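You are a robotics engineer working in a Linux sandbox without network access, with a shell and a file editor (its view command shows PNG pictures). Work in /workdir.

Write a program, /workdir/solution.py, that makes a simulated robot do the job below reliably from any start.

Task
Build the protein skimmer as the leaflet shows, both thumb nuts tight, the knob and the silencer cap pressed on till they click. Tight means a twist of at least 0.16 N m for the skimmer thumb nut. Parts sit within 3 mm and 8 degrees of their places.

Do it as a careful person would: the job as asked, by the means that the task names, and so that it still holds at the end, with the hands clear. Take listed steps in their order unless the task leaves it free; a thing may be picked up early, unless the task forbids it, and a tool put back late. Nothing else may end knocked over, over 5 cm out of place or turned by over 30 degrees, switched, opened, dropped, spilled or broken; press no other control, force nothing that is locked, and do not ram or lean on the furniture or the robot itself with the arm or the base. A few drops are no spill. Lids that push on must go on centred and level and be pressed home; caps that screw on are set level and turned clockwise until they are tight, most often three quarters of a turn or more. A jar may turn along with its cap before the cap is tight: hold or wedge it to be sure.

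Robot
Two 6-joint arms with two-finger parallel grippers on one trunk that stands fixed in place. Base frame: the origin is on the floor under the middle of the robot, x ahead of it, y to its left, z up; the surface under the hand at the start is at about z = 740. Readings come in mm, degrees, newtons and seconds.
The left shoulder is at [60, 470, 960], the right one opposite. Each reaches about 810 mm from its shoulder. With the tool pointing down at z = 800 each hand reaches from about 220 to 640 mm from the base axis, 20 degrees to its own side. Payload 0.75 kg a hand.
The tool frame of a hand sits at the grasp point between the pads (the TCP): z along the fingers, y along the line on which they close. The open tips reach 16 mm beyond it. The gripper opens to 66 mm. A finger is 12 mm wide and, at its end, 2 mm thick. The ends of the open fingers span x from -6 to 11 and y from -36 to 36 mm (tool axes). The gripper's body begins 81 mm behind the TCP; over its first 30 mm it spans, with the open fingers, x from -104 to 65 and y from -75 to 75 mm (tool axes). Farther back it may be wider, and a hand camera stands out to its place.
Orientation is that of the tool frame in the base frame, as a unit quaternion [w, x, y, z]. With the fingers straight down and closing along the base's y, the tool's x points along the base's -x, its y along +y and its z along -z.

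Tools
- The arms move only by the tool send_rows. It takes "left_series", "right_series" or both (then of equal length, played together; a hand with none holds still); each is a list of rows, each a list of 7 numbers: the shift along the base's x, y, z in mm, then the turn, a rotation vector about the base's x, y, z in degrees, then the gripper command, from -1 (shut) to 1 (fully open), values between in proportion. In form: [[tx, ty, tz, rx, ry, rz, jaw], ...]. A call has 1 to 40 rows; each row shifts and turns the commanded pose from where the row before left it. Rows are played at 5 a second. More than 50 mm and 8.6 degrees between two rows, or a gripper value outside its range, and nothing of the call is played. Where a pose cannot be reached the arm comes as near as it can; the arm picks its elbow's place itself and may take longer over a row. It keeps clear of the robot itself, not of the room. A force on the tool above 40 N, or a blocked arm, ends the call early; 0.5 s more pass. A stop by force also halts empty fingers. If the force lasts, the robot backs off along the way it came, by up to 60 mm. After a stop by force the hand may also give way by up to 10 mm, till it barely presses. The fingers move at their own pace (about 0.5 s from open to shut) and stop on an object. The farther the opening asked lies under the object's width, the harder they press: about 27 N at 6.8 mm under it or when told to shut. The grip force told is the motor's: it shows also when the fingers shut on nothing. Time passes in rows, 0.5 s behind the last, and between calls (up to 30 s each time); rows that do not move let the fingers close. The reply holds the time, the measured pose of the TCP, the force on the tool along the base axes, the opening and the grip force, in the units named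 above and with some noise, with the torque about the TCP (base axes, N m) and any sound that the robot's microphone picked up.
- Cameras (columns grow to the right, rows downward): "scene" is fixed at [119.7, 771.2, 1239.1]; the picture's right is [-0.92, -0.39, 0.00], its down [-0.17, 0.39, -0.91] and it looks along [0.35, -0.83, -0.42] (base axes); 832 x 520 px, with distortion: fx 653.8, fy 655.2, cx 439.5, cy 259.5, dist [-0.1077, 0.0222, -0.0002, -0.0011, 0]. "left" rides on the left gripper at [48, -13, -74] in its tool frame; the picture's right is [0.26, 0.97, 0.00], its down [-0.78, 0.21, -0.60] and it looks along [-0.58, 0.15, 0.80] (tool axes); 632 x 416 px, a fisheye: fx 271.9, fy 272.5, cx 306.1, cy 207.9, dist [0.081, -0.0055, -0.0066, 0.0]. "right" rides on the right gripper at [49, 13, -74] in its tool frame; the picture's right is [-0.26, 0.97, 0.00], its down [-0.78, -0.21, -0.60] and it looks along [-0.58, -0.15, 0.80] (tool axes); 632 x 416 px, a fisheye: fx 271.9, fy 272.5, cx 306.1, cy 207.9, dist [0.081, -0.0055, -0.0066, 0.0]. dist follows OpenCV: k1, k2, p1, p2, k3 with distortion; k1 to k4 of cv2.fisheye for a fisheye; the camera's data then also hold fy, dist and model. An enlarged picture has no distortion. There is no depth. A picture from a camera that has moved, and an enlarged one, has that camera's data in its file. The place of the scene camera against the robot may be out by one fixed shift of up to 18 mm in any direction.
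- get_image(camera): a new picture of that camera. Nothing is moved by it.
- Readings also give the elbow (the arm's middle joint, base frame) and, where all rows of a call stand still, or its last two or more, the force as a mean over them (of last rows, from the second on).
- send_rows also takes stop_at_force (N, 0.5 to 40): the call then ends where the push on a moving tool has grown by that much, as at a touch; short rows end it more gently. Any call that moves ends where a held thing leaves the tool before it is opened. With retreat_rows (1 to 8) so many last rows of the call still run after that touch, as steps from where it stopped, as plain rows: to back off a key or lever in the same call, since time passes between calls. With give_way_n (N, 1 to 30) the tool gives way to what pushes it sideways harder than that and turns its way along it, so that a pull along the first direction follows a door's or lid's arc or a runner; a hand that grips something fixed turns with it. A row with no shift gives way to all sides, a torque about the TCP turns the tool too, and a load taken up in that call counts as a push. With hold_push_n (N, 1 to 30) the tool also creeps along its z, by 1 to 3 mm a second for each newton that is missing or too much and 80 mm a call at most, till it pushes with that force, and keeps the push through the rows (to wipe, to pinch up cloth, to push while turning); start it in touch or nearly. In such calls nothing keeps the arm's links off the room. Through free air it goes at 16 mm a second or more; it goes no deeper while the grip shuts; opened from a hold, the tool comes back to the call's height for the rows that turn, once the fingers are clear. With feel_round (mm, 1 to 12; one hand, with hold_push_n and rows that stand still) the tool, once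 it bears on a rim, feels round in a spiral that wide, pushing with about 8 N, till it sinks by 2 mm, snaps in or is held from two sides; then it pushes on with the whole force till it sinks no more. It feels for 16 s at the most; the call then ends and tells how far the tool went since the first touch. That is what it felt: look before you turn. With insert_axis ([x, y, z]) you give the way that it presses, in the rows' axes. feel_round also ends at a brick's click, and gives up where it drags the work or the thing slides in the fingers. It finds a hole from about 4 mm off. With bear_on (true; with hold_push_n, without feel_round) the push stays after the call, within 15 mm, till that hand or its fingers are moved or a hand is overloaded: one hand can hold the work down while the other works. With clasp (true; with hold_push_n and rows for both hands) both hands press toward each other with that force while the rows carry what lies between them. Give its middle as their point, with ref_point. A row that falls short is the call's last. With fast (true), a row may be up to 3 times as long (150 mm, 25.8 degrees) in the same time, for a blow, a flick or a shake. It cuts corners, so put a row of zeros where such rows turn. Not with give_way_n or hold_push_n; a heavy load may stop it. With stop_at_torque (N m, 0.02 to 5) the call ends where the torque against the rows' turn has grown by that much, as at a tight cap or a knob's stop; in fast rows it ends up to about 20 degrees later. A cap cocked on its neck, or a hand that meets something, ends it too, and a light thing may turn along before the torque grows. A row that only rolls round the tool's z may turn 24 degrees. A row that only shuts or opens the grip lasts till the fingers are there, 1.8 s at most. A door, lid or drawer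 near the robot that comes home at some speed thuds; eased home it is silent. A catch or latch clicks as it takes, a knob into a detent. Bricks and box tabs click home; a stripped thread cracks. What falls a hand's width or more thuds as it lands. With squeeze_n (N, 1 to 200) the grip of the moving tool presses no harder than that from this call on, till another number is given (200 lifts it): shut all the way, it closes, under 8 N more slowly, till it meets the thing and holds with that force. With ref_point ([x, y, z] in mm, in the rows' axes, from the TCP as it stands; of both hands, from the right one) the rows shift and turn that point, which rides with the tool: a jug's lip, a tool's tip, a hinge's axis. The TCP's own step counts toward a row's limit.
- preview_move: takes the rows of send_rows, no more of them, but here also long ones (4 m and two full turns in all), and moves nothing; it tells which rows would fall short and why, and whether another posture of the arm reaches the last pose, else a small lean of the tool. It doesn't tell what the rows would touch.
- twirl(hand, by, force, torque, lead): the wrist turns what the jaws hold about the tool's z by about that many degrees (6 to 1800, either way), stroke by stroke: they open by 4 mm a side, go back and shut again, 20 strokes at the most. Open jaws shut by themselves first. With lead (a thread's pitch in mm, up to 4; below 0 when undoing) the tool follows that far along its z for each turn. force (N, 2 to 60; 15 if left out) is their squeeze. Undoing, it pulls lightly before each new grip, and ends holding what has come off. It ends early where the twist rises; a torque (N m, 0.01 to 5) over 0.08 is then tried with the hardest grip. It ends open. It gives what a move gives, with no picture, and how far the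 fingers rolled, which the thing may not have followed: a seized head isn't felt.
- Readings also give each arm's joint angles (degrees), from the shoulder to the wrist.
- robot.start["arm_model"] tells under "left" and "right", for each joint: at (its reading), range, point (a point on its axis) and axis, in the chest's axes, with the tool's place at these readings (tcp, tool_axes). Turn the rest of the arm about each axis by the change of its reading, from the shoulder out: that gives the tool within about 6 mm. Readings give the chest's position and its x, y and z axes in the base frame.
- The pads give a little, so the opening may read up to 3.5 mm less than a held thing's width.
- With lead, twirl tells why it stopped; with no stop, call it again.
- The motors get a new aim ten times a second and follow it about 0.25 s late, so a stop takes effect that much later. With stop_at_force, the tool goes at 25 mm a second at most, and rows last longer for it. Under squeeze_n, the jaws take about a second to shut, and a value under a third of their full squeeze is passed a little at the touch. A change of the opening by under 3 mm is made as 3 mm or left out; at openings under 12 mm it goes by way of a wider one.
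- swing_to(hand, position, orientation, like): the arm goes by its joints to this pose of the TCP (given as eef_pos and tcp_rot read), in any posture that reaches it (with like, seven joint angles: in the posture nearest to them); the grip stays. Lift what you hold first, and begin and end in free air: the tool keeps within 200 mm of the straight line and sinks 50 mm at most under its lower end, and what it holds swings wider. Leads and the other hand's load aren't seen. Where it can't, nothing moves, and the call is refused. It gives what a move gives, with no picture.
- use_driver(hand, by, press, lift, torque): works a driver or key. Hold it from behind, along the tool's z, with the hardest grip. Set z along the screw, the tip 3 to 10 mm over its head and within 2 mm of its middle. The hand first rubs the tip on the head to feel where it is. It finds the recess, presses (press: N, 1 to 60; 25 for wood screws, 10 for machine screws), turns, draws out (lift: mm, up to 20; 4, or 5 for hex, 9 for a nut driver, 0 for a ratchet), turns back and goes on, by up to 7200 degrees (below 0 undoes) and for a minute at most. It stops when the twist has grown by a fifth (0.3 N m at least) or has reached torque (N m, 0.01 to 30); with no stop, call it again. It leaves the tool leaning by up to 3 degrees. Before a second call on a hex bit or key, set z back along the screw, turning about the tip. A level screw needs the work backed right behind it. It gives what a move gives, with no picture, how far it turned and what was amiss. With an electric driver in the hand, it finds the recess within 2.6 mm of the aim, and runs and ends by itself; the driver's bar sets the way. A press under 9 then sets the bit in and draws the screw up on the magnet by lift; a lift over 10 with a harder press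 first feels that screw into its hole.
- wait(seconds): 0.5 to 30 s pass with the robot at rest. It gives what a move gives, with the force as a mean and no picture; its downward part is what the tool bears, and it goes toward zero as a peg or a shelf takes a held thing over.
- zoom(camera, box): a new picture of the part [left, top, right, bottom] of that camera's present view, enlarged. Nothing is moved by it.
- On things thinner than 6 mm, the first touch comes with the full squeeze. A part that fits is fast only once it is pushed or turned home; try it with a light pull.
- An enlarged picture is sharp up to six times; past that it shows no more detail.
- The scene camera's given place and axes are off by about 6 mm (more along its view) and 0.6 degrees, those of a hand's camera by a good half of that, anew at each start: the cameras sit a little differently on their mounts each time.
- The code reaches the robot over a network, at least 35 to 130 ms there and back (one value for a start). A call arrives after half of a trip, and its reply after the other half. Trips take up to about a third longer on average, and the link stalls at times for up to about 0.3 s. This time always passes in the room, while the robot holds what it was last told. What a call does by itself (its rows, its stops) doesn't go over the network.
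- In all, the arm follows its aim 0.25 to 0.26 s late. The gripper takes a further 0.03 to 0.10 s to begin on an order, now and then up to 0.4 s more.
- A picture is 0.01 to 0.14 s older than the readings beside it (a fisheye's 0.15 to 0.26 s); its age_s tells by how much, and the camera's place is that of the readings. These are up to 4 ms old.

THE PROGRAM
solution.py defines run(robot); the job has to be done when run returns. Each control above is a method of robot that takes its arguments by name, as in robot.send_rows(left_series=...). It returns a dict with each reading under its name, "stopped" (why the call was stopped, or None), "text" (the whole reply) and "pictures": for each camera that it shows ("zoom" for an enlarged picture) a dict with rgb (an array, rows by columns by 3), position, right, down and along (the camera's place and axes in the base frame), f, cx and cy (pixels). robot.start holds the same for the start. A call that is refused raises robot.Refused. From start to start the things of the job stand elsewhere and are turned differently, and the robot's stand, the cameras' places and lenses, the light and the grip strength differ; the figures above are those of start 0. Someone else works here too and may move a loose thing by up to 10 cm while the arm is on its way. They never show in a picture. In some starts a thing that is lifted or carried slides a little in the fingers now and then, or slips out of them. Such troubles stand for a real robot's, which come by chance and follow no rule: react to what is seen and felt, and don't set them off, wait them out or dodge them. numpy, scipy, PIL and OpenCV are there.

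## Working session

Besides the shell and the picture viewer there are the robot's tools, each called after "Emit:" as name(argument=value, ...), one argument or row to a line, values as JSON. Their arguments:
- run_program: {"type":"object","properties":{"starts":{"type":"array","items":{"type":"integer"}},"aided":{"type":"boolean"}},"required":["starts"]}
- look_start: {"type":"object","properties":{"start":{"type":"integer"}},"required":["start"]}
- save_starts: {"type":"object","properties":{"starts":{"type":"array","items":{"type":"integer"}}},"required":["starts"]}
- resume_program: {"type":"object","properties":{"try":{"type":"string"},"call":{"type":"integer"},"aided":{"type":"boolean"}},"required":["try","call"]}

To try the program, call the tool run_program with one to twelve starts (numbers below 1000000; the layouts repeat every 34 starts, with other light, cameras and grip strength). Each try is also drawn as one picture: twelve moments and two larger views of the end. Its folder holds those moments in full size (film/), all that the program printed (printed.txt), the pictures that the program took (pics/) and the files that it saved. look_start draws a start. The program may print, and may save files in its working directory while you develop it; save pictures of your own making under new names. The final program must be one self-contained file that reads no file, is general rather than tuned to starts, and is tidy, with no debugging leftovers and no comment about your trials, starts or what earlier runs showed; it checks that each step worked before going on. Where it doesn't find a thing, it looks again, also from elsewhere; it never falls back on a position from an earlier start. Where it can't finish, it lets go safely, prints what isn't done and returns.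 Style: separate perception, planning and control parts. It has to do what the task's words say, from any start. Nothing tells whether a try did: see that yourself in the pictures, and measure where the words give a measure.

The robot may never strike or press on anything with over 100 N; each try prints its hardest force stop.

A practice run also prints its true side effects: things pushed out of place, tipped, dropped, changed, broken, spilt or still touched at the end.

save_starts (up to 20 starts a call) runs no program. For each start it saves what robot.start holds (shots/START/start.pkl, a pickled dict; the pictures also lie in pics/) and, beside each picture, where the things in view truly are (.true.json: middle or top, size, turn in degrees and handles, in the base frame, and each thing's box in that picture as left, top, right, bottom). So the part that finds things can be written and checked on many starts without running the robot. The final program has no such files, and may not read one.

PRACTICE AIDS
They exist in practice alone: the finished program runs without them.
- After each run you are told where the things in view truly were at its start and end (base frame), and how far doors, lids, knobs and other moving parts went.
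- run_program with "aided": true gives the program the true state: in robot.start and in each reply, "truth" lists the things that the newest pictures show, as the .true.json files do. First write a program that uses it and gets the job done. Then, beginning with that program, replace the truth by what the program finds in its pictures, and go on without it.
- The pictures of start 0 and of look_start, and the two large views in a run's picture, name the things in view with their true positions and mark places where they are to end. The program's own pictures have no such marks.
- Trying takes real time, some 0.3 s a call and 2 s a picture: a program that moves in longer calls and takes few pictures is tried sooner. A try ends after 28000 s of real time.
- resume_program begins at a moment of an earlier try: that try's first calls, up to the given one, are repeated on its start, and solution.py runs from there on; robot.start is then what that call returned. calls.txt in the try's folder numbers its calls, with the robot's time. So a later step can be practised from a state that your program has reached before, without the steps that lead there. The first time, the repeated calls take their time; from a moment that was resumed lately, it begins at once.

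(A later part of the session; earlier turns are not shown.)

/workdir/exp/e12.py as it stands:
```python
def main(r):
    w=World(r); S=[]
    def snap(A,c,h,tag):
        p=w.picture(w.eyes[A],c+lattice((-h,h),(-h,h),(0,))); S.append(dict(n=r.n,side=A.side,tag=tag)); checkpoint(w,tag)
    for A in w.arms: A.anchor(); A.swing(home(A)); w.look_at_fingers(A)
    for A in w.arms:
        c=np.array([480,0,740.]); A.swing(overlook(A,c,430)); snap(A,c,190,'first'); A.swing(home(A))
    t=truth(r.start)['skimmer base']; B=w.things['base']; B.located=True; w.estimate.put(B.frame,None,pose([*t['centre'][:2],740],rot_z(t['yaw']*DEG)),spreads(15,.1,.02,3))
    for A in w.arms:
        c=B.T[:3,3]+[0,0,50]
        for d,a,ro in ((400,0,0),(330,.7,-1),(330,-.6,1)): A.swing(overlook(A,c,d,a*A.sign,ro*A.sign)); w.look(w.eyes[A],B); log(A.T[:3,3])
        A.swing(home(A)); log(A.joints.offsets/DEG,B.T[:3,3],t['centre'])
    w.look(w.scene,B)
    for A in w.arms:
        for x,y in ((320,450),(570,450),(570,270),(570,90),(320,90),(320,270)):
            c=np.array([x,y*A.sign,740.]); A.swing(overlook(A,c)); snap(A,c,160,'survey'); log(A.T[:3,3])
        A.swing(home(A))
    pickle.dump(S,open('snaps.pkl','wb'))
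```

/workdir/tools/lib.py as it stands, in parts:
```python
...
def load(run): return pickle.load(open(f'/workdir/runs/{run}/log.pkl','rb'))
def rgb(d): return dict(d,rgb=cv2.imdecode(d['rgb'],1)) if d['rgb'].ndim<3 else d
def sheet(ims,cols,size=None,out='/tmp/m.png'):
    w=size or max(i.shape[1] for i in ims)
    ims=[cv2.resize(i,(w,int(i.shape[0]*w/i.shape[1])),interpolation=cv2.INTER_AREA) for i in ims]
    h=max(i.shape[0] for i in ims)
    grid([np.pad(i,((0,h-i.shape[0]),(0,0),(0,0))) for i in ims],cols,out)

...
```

Emit:
run_program(
  starts=[0,1,5,8,10,12,15,17],
  aided=true,
)

```text
start 0: the program ran to its end; ended at 110 s after 76 calls; force stops 0; side effects: none; picture: runs/026_start0/film.png
truly, at the start (base frame, mm): skimmer base middle [492.0, -105.0, 812.0], turned -7.0 degrees; large seal middle [345.0, 172.0, 759.0], turned -68.0 degrees; skimmer pump middle [518.0, 64.0, 768.0], turned -173.0 degrees; bubble plate middle [331.0, -136.0, 746.0], turned -123.0 degrees; body tube middle [400.0, 340.0, 795.0], turned 173.0 degrees; cone plate middle [554.0, 265.0, 765.0], turned -27.0 degrees; outlet pipe middle [648.0, -250.0, 823.0], turned -93.0 degrees; air pipe middle [646.0, -300.0, 820.0], turned -93.0 degrees; air silencer middle [535.0, -296.0, 758.0], turned -121.0 degrees; silencer foam middle [533.0, -372.0, 756.0], turned -167.0 degrees; neck tube middle [427.0, -430.0, 772.0], turned -23.0 degrees; small seal middle [376.0, 98.0, 759.0], turned -68.0 degrees; collection cup middle [356.0, -437.0, 770.0], turned 93.0 degrees; cup lid middle [434.0, -344.0, 753.0], turned 103.0 degrees; skimmer thumb nut middle [451.0, 13.0, 748.0], turned -155.0 degrees; skimmer thumb nut middle [295.0, -250.0, 748.0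], turned -5.0 degrees
truly, at the end (base frame, mm): skimmer base middle [492.0, -105.0, 812.0], turned -7.0 degrees; large seal middle [345.0, 172.0, 759.0], turned -68.0 degrees; skimmer pump middle [518.0, 64.0, 768.0], turned -173.0 degrees; bubble plate middle [331.0, -136.0, 746.0], turned -123.0 degrees; body tube middle [400.0, 340.0, 795.0], turned 173.0 degrees; cone plate middle [554.0, 265.0, 765.0], turned -27.0 degrees; outlet pipe middle [648.0, -250.0, 823.0], turned -93.0 degrees; air pipe middle [646.0, -300.0, 820.0], turned -93.0 degrees; air silencer middle [535.0, -296.0, 758.0], turned -121.0 degrees; silencer foam middle [533.0, -372.0, 756.0], turned -167.0 degrees; neck tube middle [427.0, -430.0, 772.0], turned -23.0 degrees; small seal middle [376.0, 98.0, 759.0], turned -68.0 degrees; collection cup middle [356.0, -437.0, 770.0], turned 93.0 degrees; cup lid middle [434.0, -344.0, 753.0], turned 103.0 degrees; skimmer thumb nut middle [451.0, 13.0, 748.0], turned -155.0 degrees; skimmer thumb nut middle [295.0, -250.0, 748.0], turned -5.0 degrees

start 1: the program ran to its end; ended at 110 s after 76 calls; force stops 0; side effects: none; picture: runs/026_start1/film.png
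truly, at the start (base frame, mm): skimmer base middle [538.0, 33.0, 812.0], turned 89.0 degrees; large seal middle [343.0, 234.0, 759.0], turned -98.0 degrees; skimmer pump middle [427.0, 19.0, 768.0], turned -123.0 degrees; bubble plate middle [466.0, 225.0, 746.0], turned 18.0 degrees; body tube middle [493.0, 356.0, 795.0], turned 18.0 degrees; cone plate middle [646.0, 242.0, 765.0], turned 177.0 degrees; outlet pipe middle [479.0, -130.0, 823.0], turned -84.0 degrees; air pipe middle [484.0, -180.0, 820.0], turned -84.0 degrees; air silencer middle [627.0, -241.0, 758.0], turned 152.0 degrees; silencer foam middle [365.0, -65.0, 756.0], turned -29.0 degrees; neck tube middle [315.0, -149.0, 772.0], turned -115.0 degrees; small seal middle [332.0, 154.0, 759.0], turned -98.0 degrees; collection cup middle [372.0, -363.0, 770.0], turned -115.0 degrees; cup lid middle [376.0, -235.0, 753.0], turned -63.0 degrees; skimmer thumb nut middle [427.0, 105.0, 748.0], turned -161.0 degrees; skimmer thumb nut middle [321.0, -40.0, 748.0], turned 97.0 degrees
truly, at the end (base frame, mm): skimmer base middle [538.0, 33.0, 812.0], turned 89.0 degrees; large seal middle [343.0, 234.0, 759.0], turned -98.0 degrees; skimmer pump middle [427.0, 19.0, 768.0], turned -123.0 degrees; bubble plate middle [466.0, 225.0, 746.0], turned 18.0 degrees; body tube middle [493.0, 356.0, 795.0], turned 18.0 degrees; cone plate middle [646.0, 242.0, 765.0], turned 177.0 degrees; outlet pipe middle [479.0, -130.0, 823.0], turned -84.0 degrees; air pipe middle [484.0, -180.0, 820.0], turned -84.0 degrees; air silencer middle [627.0, -241.0, 758.0], turned 152.0 degrees; silencer foam middle [365.0, -65.0, 756.0], turned -29.0 degrees; neck tube middle [315.0, -149.0, 772.0], turned -115.0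 degrees; small seal middle [332.0, 154.0, 759.0], turned -98.0 degrees; collection cup middle [372.0, -363.0, 770.0], turned -115.0 degrees; cup lid middle [376.0, -235.0, 753.0], turned -63.0 degrees; skimmer thumb nut middle [427.0, 105.0, 748.0], turned -161.0 degrees; skimmer thumb nut middle [321.0, -40.0, 748.0], turned 97.0 degrees

start 5: the program ran to its end; ended at 108 s after 76 calls; force stops 0; side effects: none; picture: runs/026_start5/film.png
truly, at the start (base frame, mm): skimmer base middle [538.0, 32.0, 812.0], turned -93.0 degrees; large seal middle [412.0, 278.0, 759.0], turned -89.0 degrees; skimmer pump middle [532.0, 178.0, 768.0], turned -118.0 degrees; bubble plate middle [481.0, 431.0, 746.0], turned -10.0 degrees; body tube middle [420.0, 112.0, 795.0], turned 75.0 degrees; cone plate middle [631.0, 346.0, 765.0], turned -10.0 degrees; outlet pipe middle [587.0, -134.0, 823.0], turned -100.0 degrees; air pipe middle [578.0, -184.0, 820.0], turned -100.0 degrees; air silencer middle [646.0, -326.0, 758.0], turned 107.0 degrees; silencer foam middle [474.0, -193.0, 756.0], turned -157.0 degrees; neck tube middle [468.0, -133.0, 772.0], turned 157.0 degrees; small seal middle [413.0, 198.0, 759.0], turned -89.0 degrees; collection cup middle [434.0, -381.0, 770.0], turned 142.0 degrees; cup lid middle [344.0, -136.0, 753.0], turned 168.0 degrees; skimmer thumb nut middle [340.0, 205.0, 748.0], turned -122.0 degrees; skimmer thumb nut middle [381.0, 20.0, 748.0], turned -65.0 degrees
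truly, at the end (base frame, mm): skimmer base middle [538.0, 32.0, 812.0], turned -93.0 degrees; large seal middle [412.0, 278.0, 759.0], turned -89.0 degrees; skimmer pump middle [532.0, 178.0, 768.0], turned -118.0 degrees; bubble plate middle [481.0, 431.0, 746.0], turned -10.0 degrees; body tube middle [420.0, 112.0, 795.0], turned 75.0 degrees; cone plate middle [631.0, 346.0, 765.0], turned -10.0 degrees; outlet pipe middle [587.0, -134.0, 823.0], turned -100.0 degrees; air pipe middle [578.0, -184.0, 820.0], turned -100.0 degrees; air silencer middle [646.0, -326.0, 758.0], turned 107.0 degrees; silencer foam middle [474.0, -193.0, 756.0], turned -157.0 degrees; neck tube middle [468.0, -133.0, 772.0], turned 157.0 degrees; small seal middle [413.0, 198.0, 759.0], turned -89.0 degrees; collection cup middle [434.0, -381.0, 770.0], turned 142.0 degrees; cup lid middle [344.0, -136.0, 753.0], turned 168.0 degrees; skimmer thumb nut middle [340.0, 205.0, 748.0], turned -122.0 degrees; skimmer thumb nut middle [381.0, 20.0, 748.0], turned -65.0 degrees

start 8: the program ran to its end; ended at 108 s after 76 calls; force stops 0; side effects: none; picture: runs/026_start8/film.png
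truly, at the start (base frame, mm): skimmer base middle [505.0, 9.0, 812.0], turned 92.0 degrees; large seal middle [378.0, 337.0, 759.0], turned -84.0 degrees; skimmer pump middle [483.0, 206.0, 768.0], turned 29.0 degrees; bubble plate middle [571.0, 200.0, 746.0], turned -146.0 degrees; body tube middle [380.0, 68.0, 795.0], turned 175.0 degrees; cone plate middle [590.0, 341.0, 765.0], turned 98.0 degrees; outlet pipe middle [565.0, -172.0, 823.0], turned -89.0 degrees; air pipe middle [566.0, -222.0, 820.0], turned -89.0 degrees; air silencer middle [395.0, -118.0, 758.0], turned 36.0 degrees; silencer foam middle [385.0, -423.0, 756.0], turned -123.0 degrees; neck tube middle [592.0, -364.0, 772.0], turned 165.0 degrees; small seal middle [386.0, 258.0, 759.0], turned -84.0 degrees; collection cup middle [404.0, -208.0, 770.0], turned 159.0 degrees; cup lid middle [336.0, -44.0, 753.0], turned -5.0 degrees; skimmer thumb nut middle [624.0, 48.0, 748.0], turned -76.0 degrees; skimmer thumb nut middle [618.0, -51.0, 748.0], turned 118.0 degrees
truly, at the end (base frame, mm): skimmer base middle [505.0, 9.0, 812.0], turned 92.0 degrees; large seal middle [378.0, 337.0, 759.0], turned -84.0 degrees; skimmer pump middle [483.0, 206.0, 768.0], turned 29.0 degrees; bubble plate middle [571.0, 200.0, 746.0], turned -146.0 degrees; body tube middle [380.0, 68.0, 795.0], turned 175.0 degrees; cone plate middle [590.0, 341.0, 765.0], turned 98.0 degrees; outlet pipe middle [565.0, -172.0, 823.0], turned -89.0 degrees; air pipe middle [566.0, -222.0, 820.0], turned -89.0 degrees; air silencer middle [395.0, -118.0, 758.0], turned 36.0 degrees; silencer foam middle [385.0, -423.0, 756.0], turned -123.0 degrees; neck tube middle [592.0, -364.0, 772.0], turned 165.0 degrees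; small seal middle [386.0, 258.0, 759.0], turned -84.0 degrees; collection cup middle [404.0, -208.0, 770.0], turned 159.0 degrees; cup lid middle [336.0, -44.0, 753.0], turned -5.0 degrees; skimmer thumb nut middle [624.0, 48.0, 748.0], turned -76.0 degrees; skimmer thumb nut middle [618.0, -51.0, 748.0], turned 118.0 degrees

start 10: the program ran to its end; ended at 110 s after 76 calls; force stops 0; side effects: none; picture: runs/026_start10/film.png
truly, at the start (base frame, mm): skimmer base middle [484.0, -45.0, 812.0], turned -86.0 degrees; large seal middle [312.0, 216.0, 759.0], turned -81.0 degrees; skimmer pump middle [369.0, -95.0, 768.0], turned -62.0 degrees; bubble plate middle [467.0, 128.0, 746.0], turned -158.0 degrees; body tube middle [532.0, 301.0, 795.0], turned 147.0 degrees; cone plate middle [577.0, 160.0, 765.0], turned -87.0 degrees; outlet pipe middle [580.0, -247.0, 823.0], turned -90.0 degrees; air pipe middle [580.0, -297.0, 820.0], turned -90.0 degrees; air silencer middle [542.0, -184.0, 758.0], turned 29.0 degrees; silencer foam middle [296.0, -255.0, 756.0], turned -43.0 degrees; neck tube middle [409.0, -337.0, 772.0], turned 120.0 degrees; small seal middle [325.0, 137.0, 759.0], turned -81.0 degrees; collection cup middle [734.0, -395.0, 770.0], turned 99.0 degrees; cup lid middle [376.0, -482.0, 753.0], turned 147.0 degrees; skimmer thumb nut middle [638.0, -45.0, 748.0], turned 82.0 degrees; skimmer thumb nut middle [355.0, -197.0, 748.0], turned 144.0 degrees
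truly, at the end (base frame, mm): skimmer base middle [484.0, -45.0, 812.0], turned -86.0 degrees; large seal middle [312.0, 216.0, 759.0], turned -81.0 degrees; skimmer pump middle [369.0, -95.0, 768.0], turned -62.0 degrees; bubble plate middle [467.0, 128.0, 746.0], turned -158.0 degrees; body tube middle [532.0, 301.0, 795.0], turned 147.0 degrees; cone plate middle [577.0, 160.0, 765.0], turned -87.0 degrees; outlet pipe middle [580.0, -247.0, 823.0], turned -90.0 degrees; air pipe middle [580.0, -297.0, 820.0], turned -90.0 degrees; air silencer middle [542.0, -184.0, 758.0], turned 29.0 degrees; silencer foam middle [296.0, -255.0, 756.0], turned -43.0 degrees; neck tube middle [409.0, -337.0, 772.0], turned 120.0 degrees; small seal middle [325.0, 137.0, 759.0], turned -81.0 degrees; collection cup middle [734.0, -395.0, 770.0], turned 99.0 degrees; cup lid middle [376.0, -482.0, 753.0], turned 147.0 degrees; skimmer thumb nut middle [638.0, -45.0, 748.0], turned 82.0 degrees; skimmer thumb nut middle [355.0, -197.0, 748.0], turned 144.0 degrees

start 12: the program ran to its end; ended at 116 s after 76 calls; force stops 0; side effects: none; picture: runs/026_start12/film.png
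truly, at the start (base frame, mm): skimmer base middle [469.0, 65.0, 812.0], turned -2.0 degrees; large seal middle [315.0, 354.0, 759.0], turned -95.0 degrees; skimmer pump middle [415.0, 377.0, 768.0], turned -162.0 degrees; bubble plate middle [558.0, 518.0, 746.0], turned -124.0 degrees; body tube middle [414.0, 190.0, 795.0], turned -159.0 degrees; cone plate middle [583.0, 339.0, 765.0], turned -113.0 degrees; outlet pipe middle [592.0, -55.0, 823.0], turned -90.0 degrees; air pipe middle [591.0, -105.0, 820.0], turned -90.0 degrees; air silencer middle [561.0, -189.0, 766.0], turned -179.0 degrees; silencer foam middle [305.0, 40.0, 756.0], turned -39.0 degrees; neck tube middle [517.0, -60.0, 772.0], turned 6.0 degrees; small seal middle [307.0, 275.0, 759.0], turned -95.0 degrees; collection cup middle [479.0, -142.0, 770.0], turned 61.0 degrees; cup lid middle [339.0, -206.0, 753.0], turned 130.0 degrees; skimmer thumb nut middle [397.0, -73.0, 748.0], turned 77.0 degrees; skimmer thumb nut middle [291.0, 94.0, 748.0], turned -117.0 degrees
truly, at the end (base frame, mm): skimmer base middle [469.0, 65.0, 812.0], turned -2.0 degrees; large seal middle [315.0, 354.0, 759.0], turned -95.0 degrees; skimmer pump middle [415.0, 377.0, 768.0], turned -162.0 degrees; bubble plate middle [558.0, 518.0, 746.0], turned -124.0 degrees; body tube middle [414.0, 190.0, 795.0], turned -159.0 degrees; cone plate middle [583.0, 339.0, 765.0], turned -113.0 degrees; outlet pipe middle [592.0, -55.0, 823.0], turned -90.0 degrees; air pipe middle [591.0, -105.0, 820.0], turned -90.0 degrees; air silencer middle [561.0, -189.0, 766.0], turned -179.0 degrees; silencer foam middle [305.0, 40.0, 756.0], turned -39.0 degrees; neck tube middle [517.0, -60.0, 772.0], turned 6.0 degrees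; small seal middle [307.0, 275.0, 759.0], turned -95.0 degrees; collection cup middle [479.0, -142.0, 770.0], turned 61.0 degrees; cup lid middle [339.0, -206.0, 753.0], turned 130.0 degrees; skimmer thumb nut middle [397.0, -73.0, 748.0], turned 77.0 degrees; skimmer thumb nut middle [291.0, 94.0, 748.0], turned -117.0 degrees

start 15: the program ran to its end; ended at 109 s after 76 calls; force stops 0; side effects: none; picture: runs/026_start15/film.png
truly, at the start (base frame, mm): skimmer base middle [460.0, -82.0, 812.0], turned -92.0 degrees; large seal middle [321.0, 148.0, 759.0], turned -82.0 degrees; skimmer pump middle [430.0, 55.0, 768.0], turned -23.0 degrees; bubble plate middle [422.0, 156.0, 746.0], turned 170.0 degrees; body tube middle [317.0, 283.0, 795.0], turned 34.0 degrees; cone plate middle [550.0, 156.0, 765.0], turned -85.0 degrees; outlet pipe middle [567.0, -284.0, 823.0], turned -81.0 degrees; air pipe middle [575.0, -334.0, 820.0], turned -81.0 degrees; air silencer middle [429.0, -265.0, 758.0], turned -116.0 degrees; silencer foam middle [283.0, -187.0, 756.0], turned 162.0 degrees; neck tube middle [339.0, -74.0, 772.0], turned 154.0 degrees; small seal middle [332.0, 69.0, 759.0], turned -82.0 degrees; collection cup middle [423.0, -484.0, 770.0], turned -135.0 degrees; cup lid middle [364.0, -375.0, 753.0], turned -85.0 degrees; skimmer thumb nut middle [605.0, -121.0, 748.0], turned 97.0 degrees; skimmer thumb nut middle [587.0, -38.0, 748.0], turned -177.0 degrees
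truly, at the end (base frame, mm): skimmer base middle [460.0, -82.0, 812.0], turned -92.0 degrees; large seal middle [321.0, 148.0, 759.0], turned -82.0 degrees; skimmer pump middle [430.0, 55.0, 768.0], turned -23.0 degrees; bubble plate middle [422.0, 156.0, 746.0], turned 170.0 degrees; body tube middle [317.0, 283.0, 795.0], turned 34.0 degrees; cone plate middle [550.0, 156.0, 765.0], turned -85.0 degrees; outlet pipe middle [567.0, -284.0, 823.0], turned -81.0 degrees; air pipe middle [575.0, -334.0, 820.0], turned -81.0 degrees; air silencer middle [429.0, -265.0, 758.0], turned -116.0 degrees; silencer foam middle [283.0, -187.0, 756.0], turned 162.0 degrees; neck tube middle [339.0, -74.0, 772.0], turned 154.0 degrees; small seal middle [332.0, 69.0, 759.0], turned -82.0 degrees; collection cup middle [423.0, -484.0, 770.0], turned -135.0 degrees; cup lid middle [364.0, -375.0, 753.0], turned -85.0 degrees; skimmer thumb nut middle [605.0, -121.0, 748.0], turned 97.0 degrees; skimmer thumb nut middle [587.0, -38.0, 748.0], turned -177.0 degrees

start 17: the program ran to its end; ended at 109 s after 76 calls; force stops 0; side effects: none; picture: runs/026_start17/film.png
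truly, at the start (base frame, mm): skimmer base middle [460.0, -67.0, 812.0], turned -95.0 degrees; large seal middle [311.0, 140.0, 759.0], turned -82.0 degrees; skimmer pump middle [636.0, -57.0, 768.0], turned -174.0 degrees; bubble plate middle [431.0, 166.0, 746.0], turned 35.0 degrees; body tube middle [376.0, 324.0, 795.0], turned -38.0 degrees; cone plate middle [564.0, 168.0, 765.0], turned -95.0 degrees; outlet pipe middle [487.0, -225.0, 823.0], turned -67.0 degrees; air pipe middle [507.0, -271.0, 820.0], turned -67.0 degrees; air silencer middle [552.0, -352.0, 766.0], turned 29.0 degrees; silencer foam middle [554.0, -431.0, 756.0], turned 84.0 degrees; neck tube middle [412.0, -494.0, 772.0], turned 45.0 degrees; small seal middle [322.0, 61.0, 759.0], turned -82.0 degrees; collection cup middle [389.0, -298.0, 770.0], turned 86.0 degrees; cup lid middle [482.0, -441.0, 753.0], turned 172.0 degrees; skimmer thumb nut middle [574.0, -135.0, 748.0], turned 94.0 degrees; skimmer thumb nut middle [325.0, -101.0, 748.0], turned -109.0 degrees
truly, at the end (base frame, mm): skimmer base middle [460.0, -67.0, 812.0], turned -95.0 degrees; large seal middle [311.0, 140.0, 759.0], turned -82.0 degrees; skimmer pump middle [636.0, -57.0, 768.0], turned -174.0 degrees; bubble plate middle [431.0, 166.0, 746.0], turned 35.0 degrees; body tube middle [376.0, 324.0, 795.0], turned -38.0 degrees; cone plate middle [564.0, 168.0, 765.0], turned -95.0 degrees; outlet pipe middle [487.0, -225.0, 823.0], turned -67.0 degrees; air pipe middle [507.0, -271.0, 820.0], turned -67.0 degrees; air silencer middle [552.0, -352.0, 766.0], turned 29.0 degrees; silencer foam middle [554.0, -431.0, 756.0], turned 84.0 degrees; neck tube middle [412.0, -494.0, 772.0], turned 45.0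 degrees; small seal middle [322.0, 61.0, 759.0], turned -82.0 degrees; collection cup middle [389.0, -298.0, 770.0], turned 86.0 degrees; cup lid middle [482.0, -441.0, 753.0], turned 172.0 degrees; skimmer thumb nut middle [574.0, -135.0, 748.0], turned 94.0 degrees; skimmer thumb nut middle [325.0, -101.0, 748.0], turned -109.0 degrees
```

```bash
cd /workdir; cat > /tmp/t.py <<'E'
import sys; sys.path.insert(0,'/workdir/tools')
from lib import *
run='026_start12'; L={e['n']:e for e in load(run)}
sheet([rgb(L[s['n']]['rep']['pictures']['zoom'])['rgb'][...,::-1] for s in pickle.load(open(f'/workdir/runs/{run}/snaps.pkl','rb'))],5,360)
E
python3 /tmp/t.py
```

```text
(no output)
```

View /tmp/m.png

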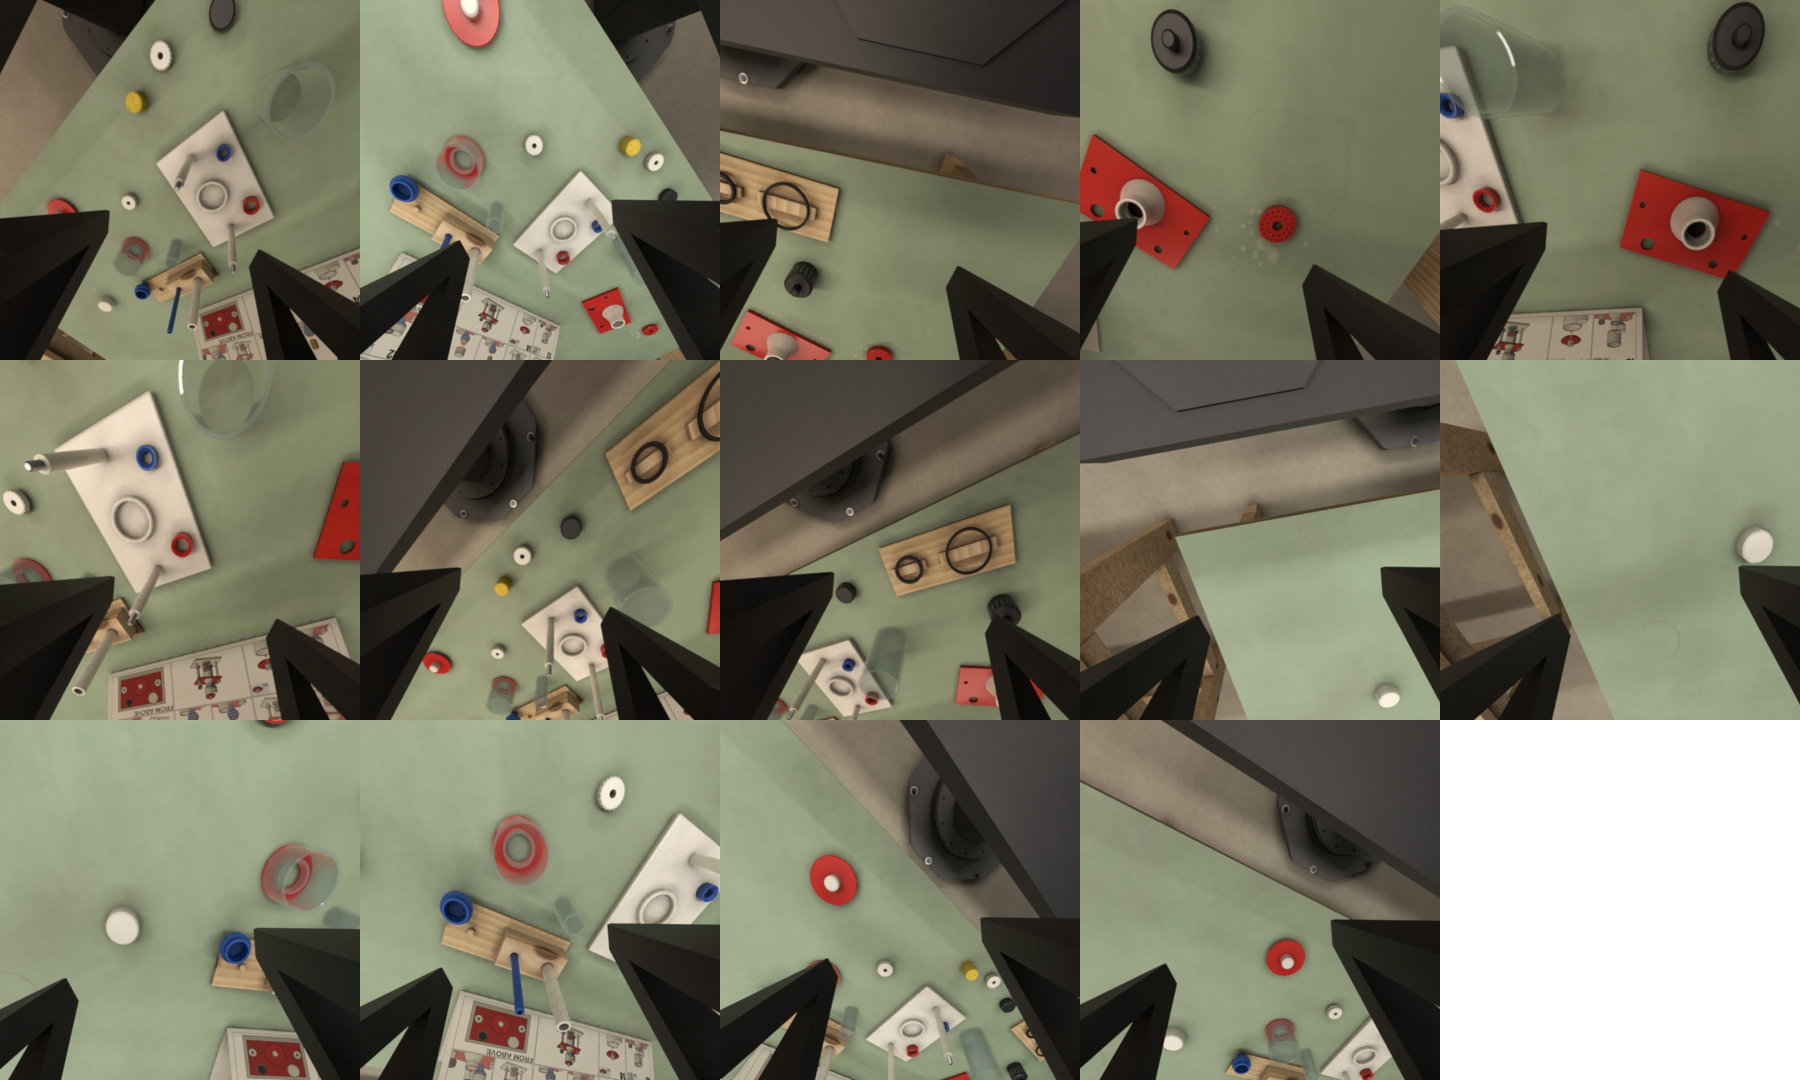

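```bash
cd /workdir; ls; wc -l src/*.py exp/*.py tools/*
```

```text
exp
pics
runs
shots
solution.py
src
start0
tools
      173 src/a_geom.py
      160 src/b_shape.py
      132 src/c_parts.py
      270 src/d_edges.py
      134 src/e_world.py
      160 src/f_eyes.py
      171 src/g_arm.py
      341 src/h_plan.py
      292 src/j_work.py
       96 exp/common.py
       17 exp/e1.py
        9 exp/e10.py
       22 exp/e11.py
       18 exp/e12.py
       23 exp/e2.py
       32 exp/e3.py
       20 exp/e4.py
       21 exp/e5.py
       20 exp/e6.py
       33 exp/e7.py
       28 exp/e8.py
       19 exp/e9.py
        2 exp/r.py
        4 exp/r2.py
       31 tools/bundle.py
        8 tools/calib.pkl
       45 tools/dry.py
        4 tools/f.sh
        2 tools/l.sh
       27 tools/layouts.py
       26 tools/lib.py
        1 tools/mk.sh
       13 tools/mont.py
        7 tools/mv.py
       20 tools/plot.py
       31 tools/prof.py
        2 tools/rs.sh
       14 tools/sag.py
    15925 tools/views.pkl
    18353 total
```

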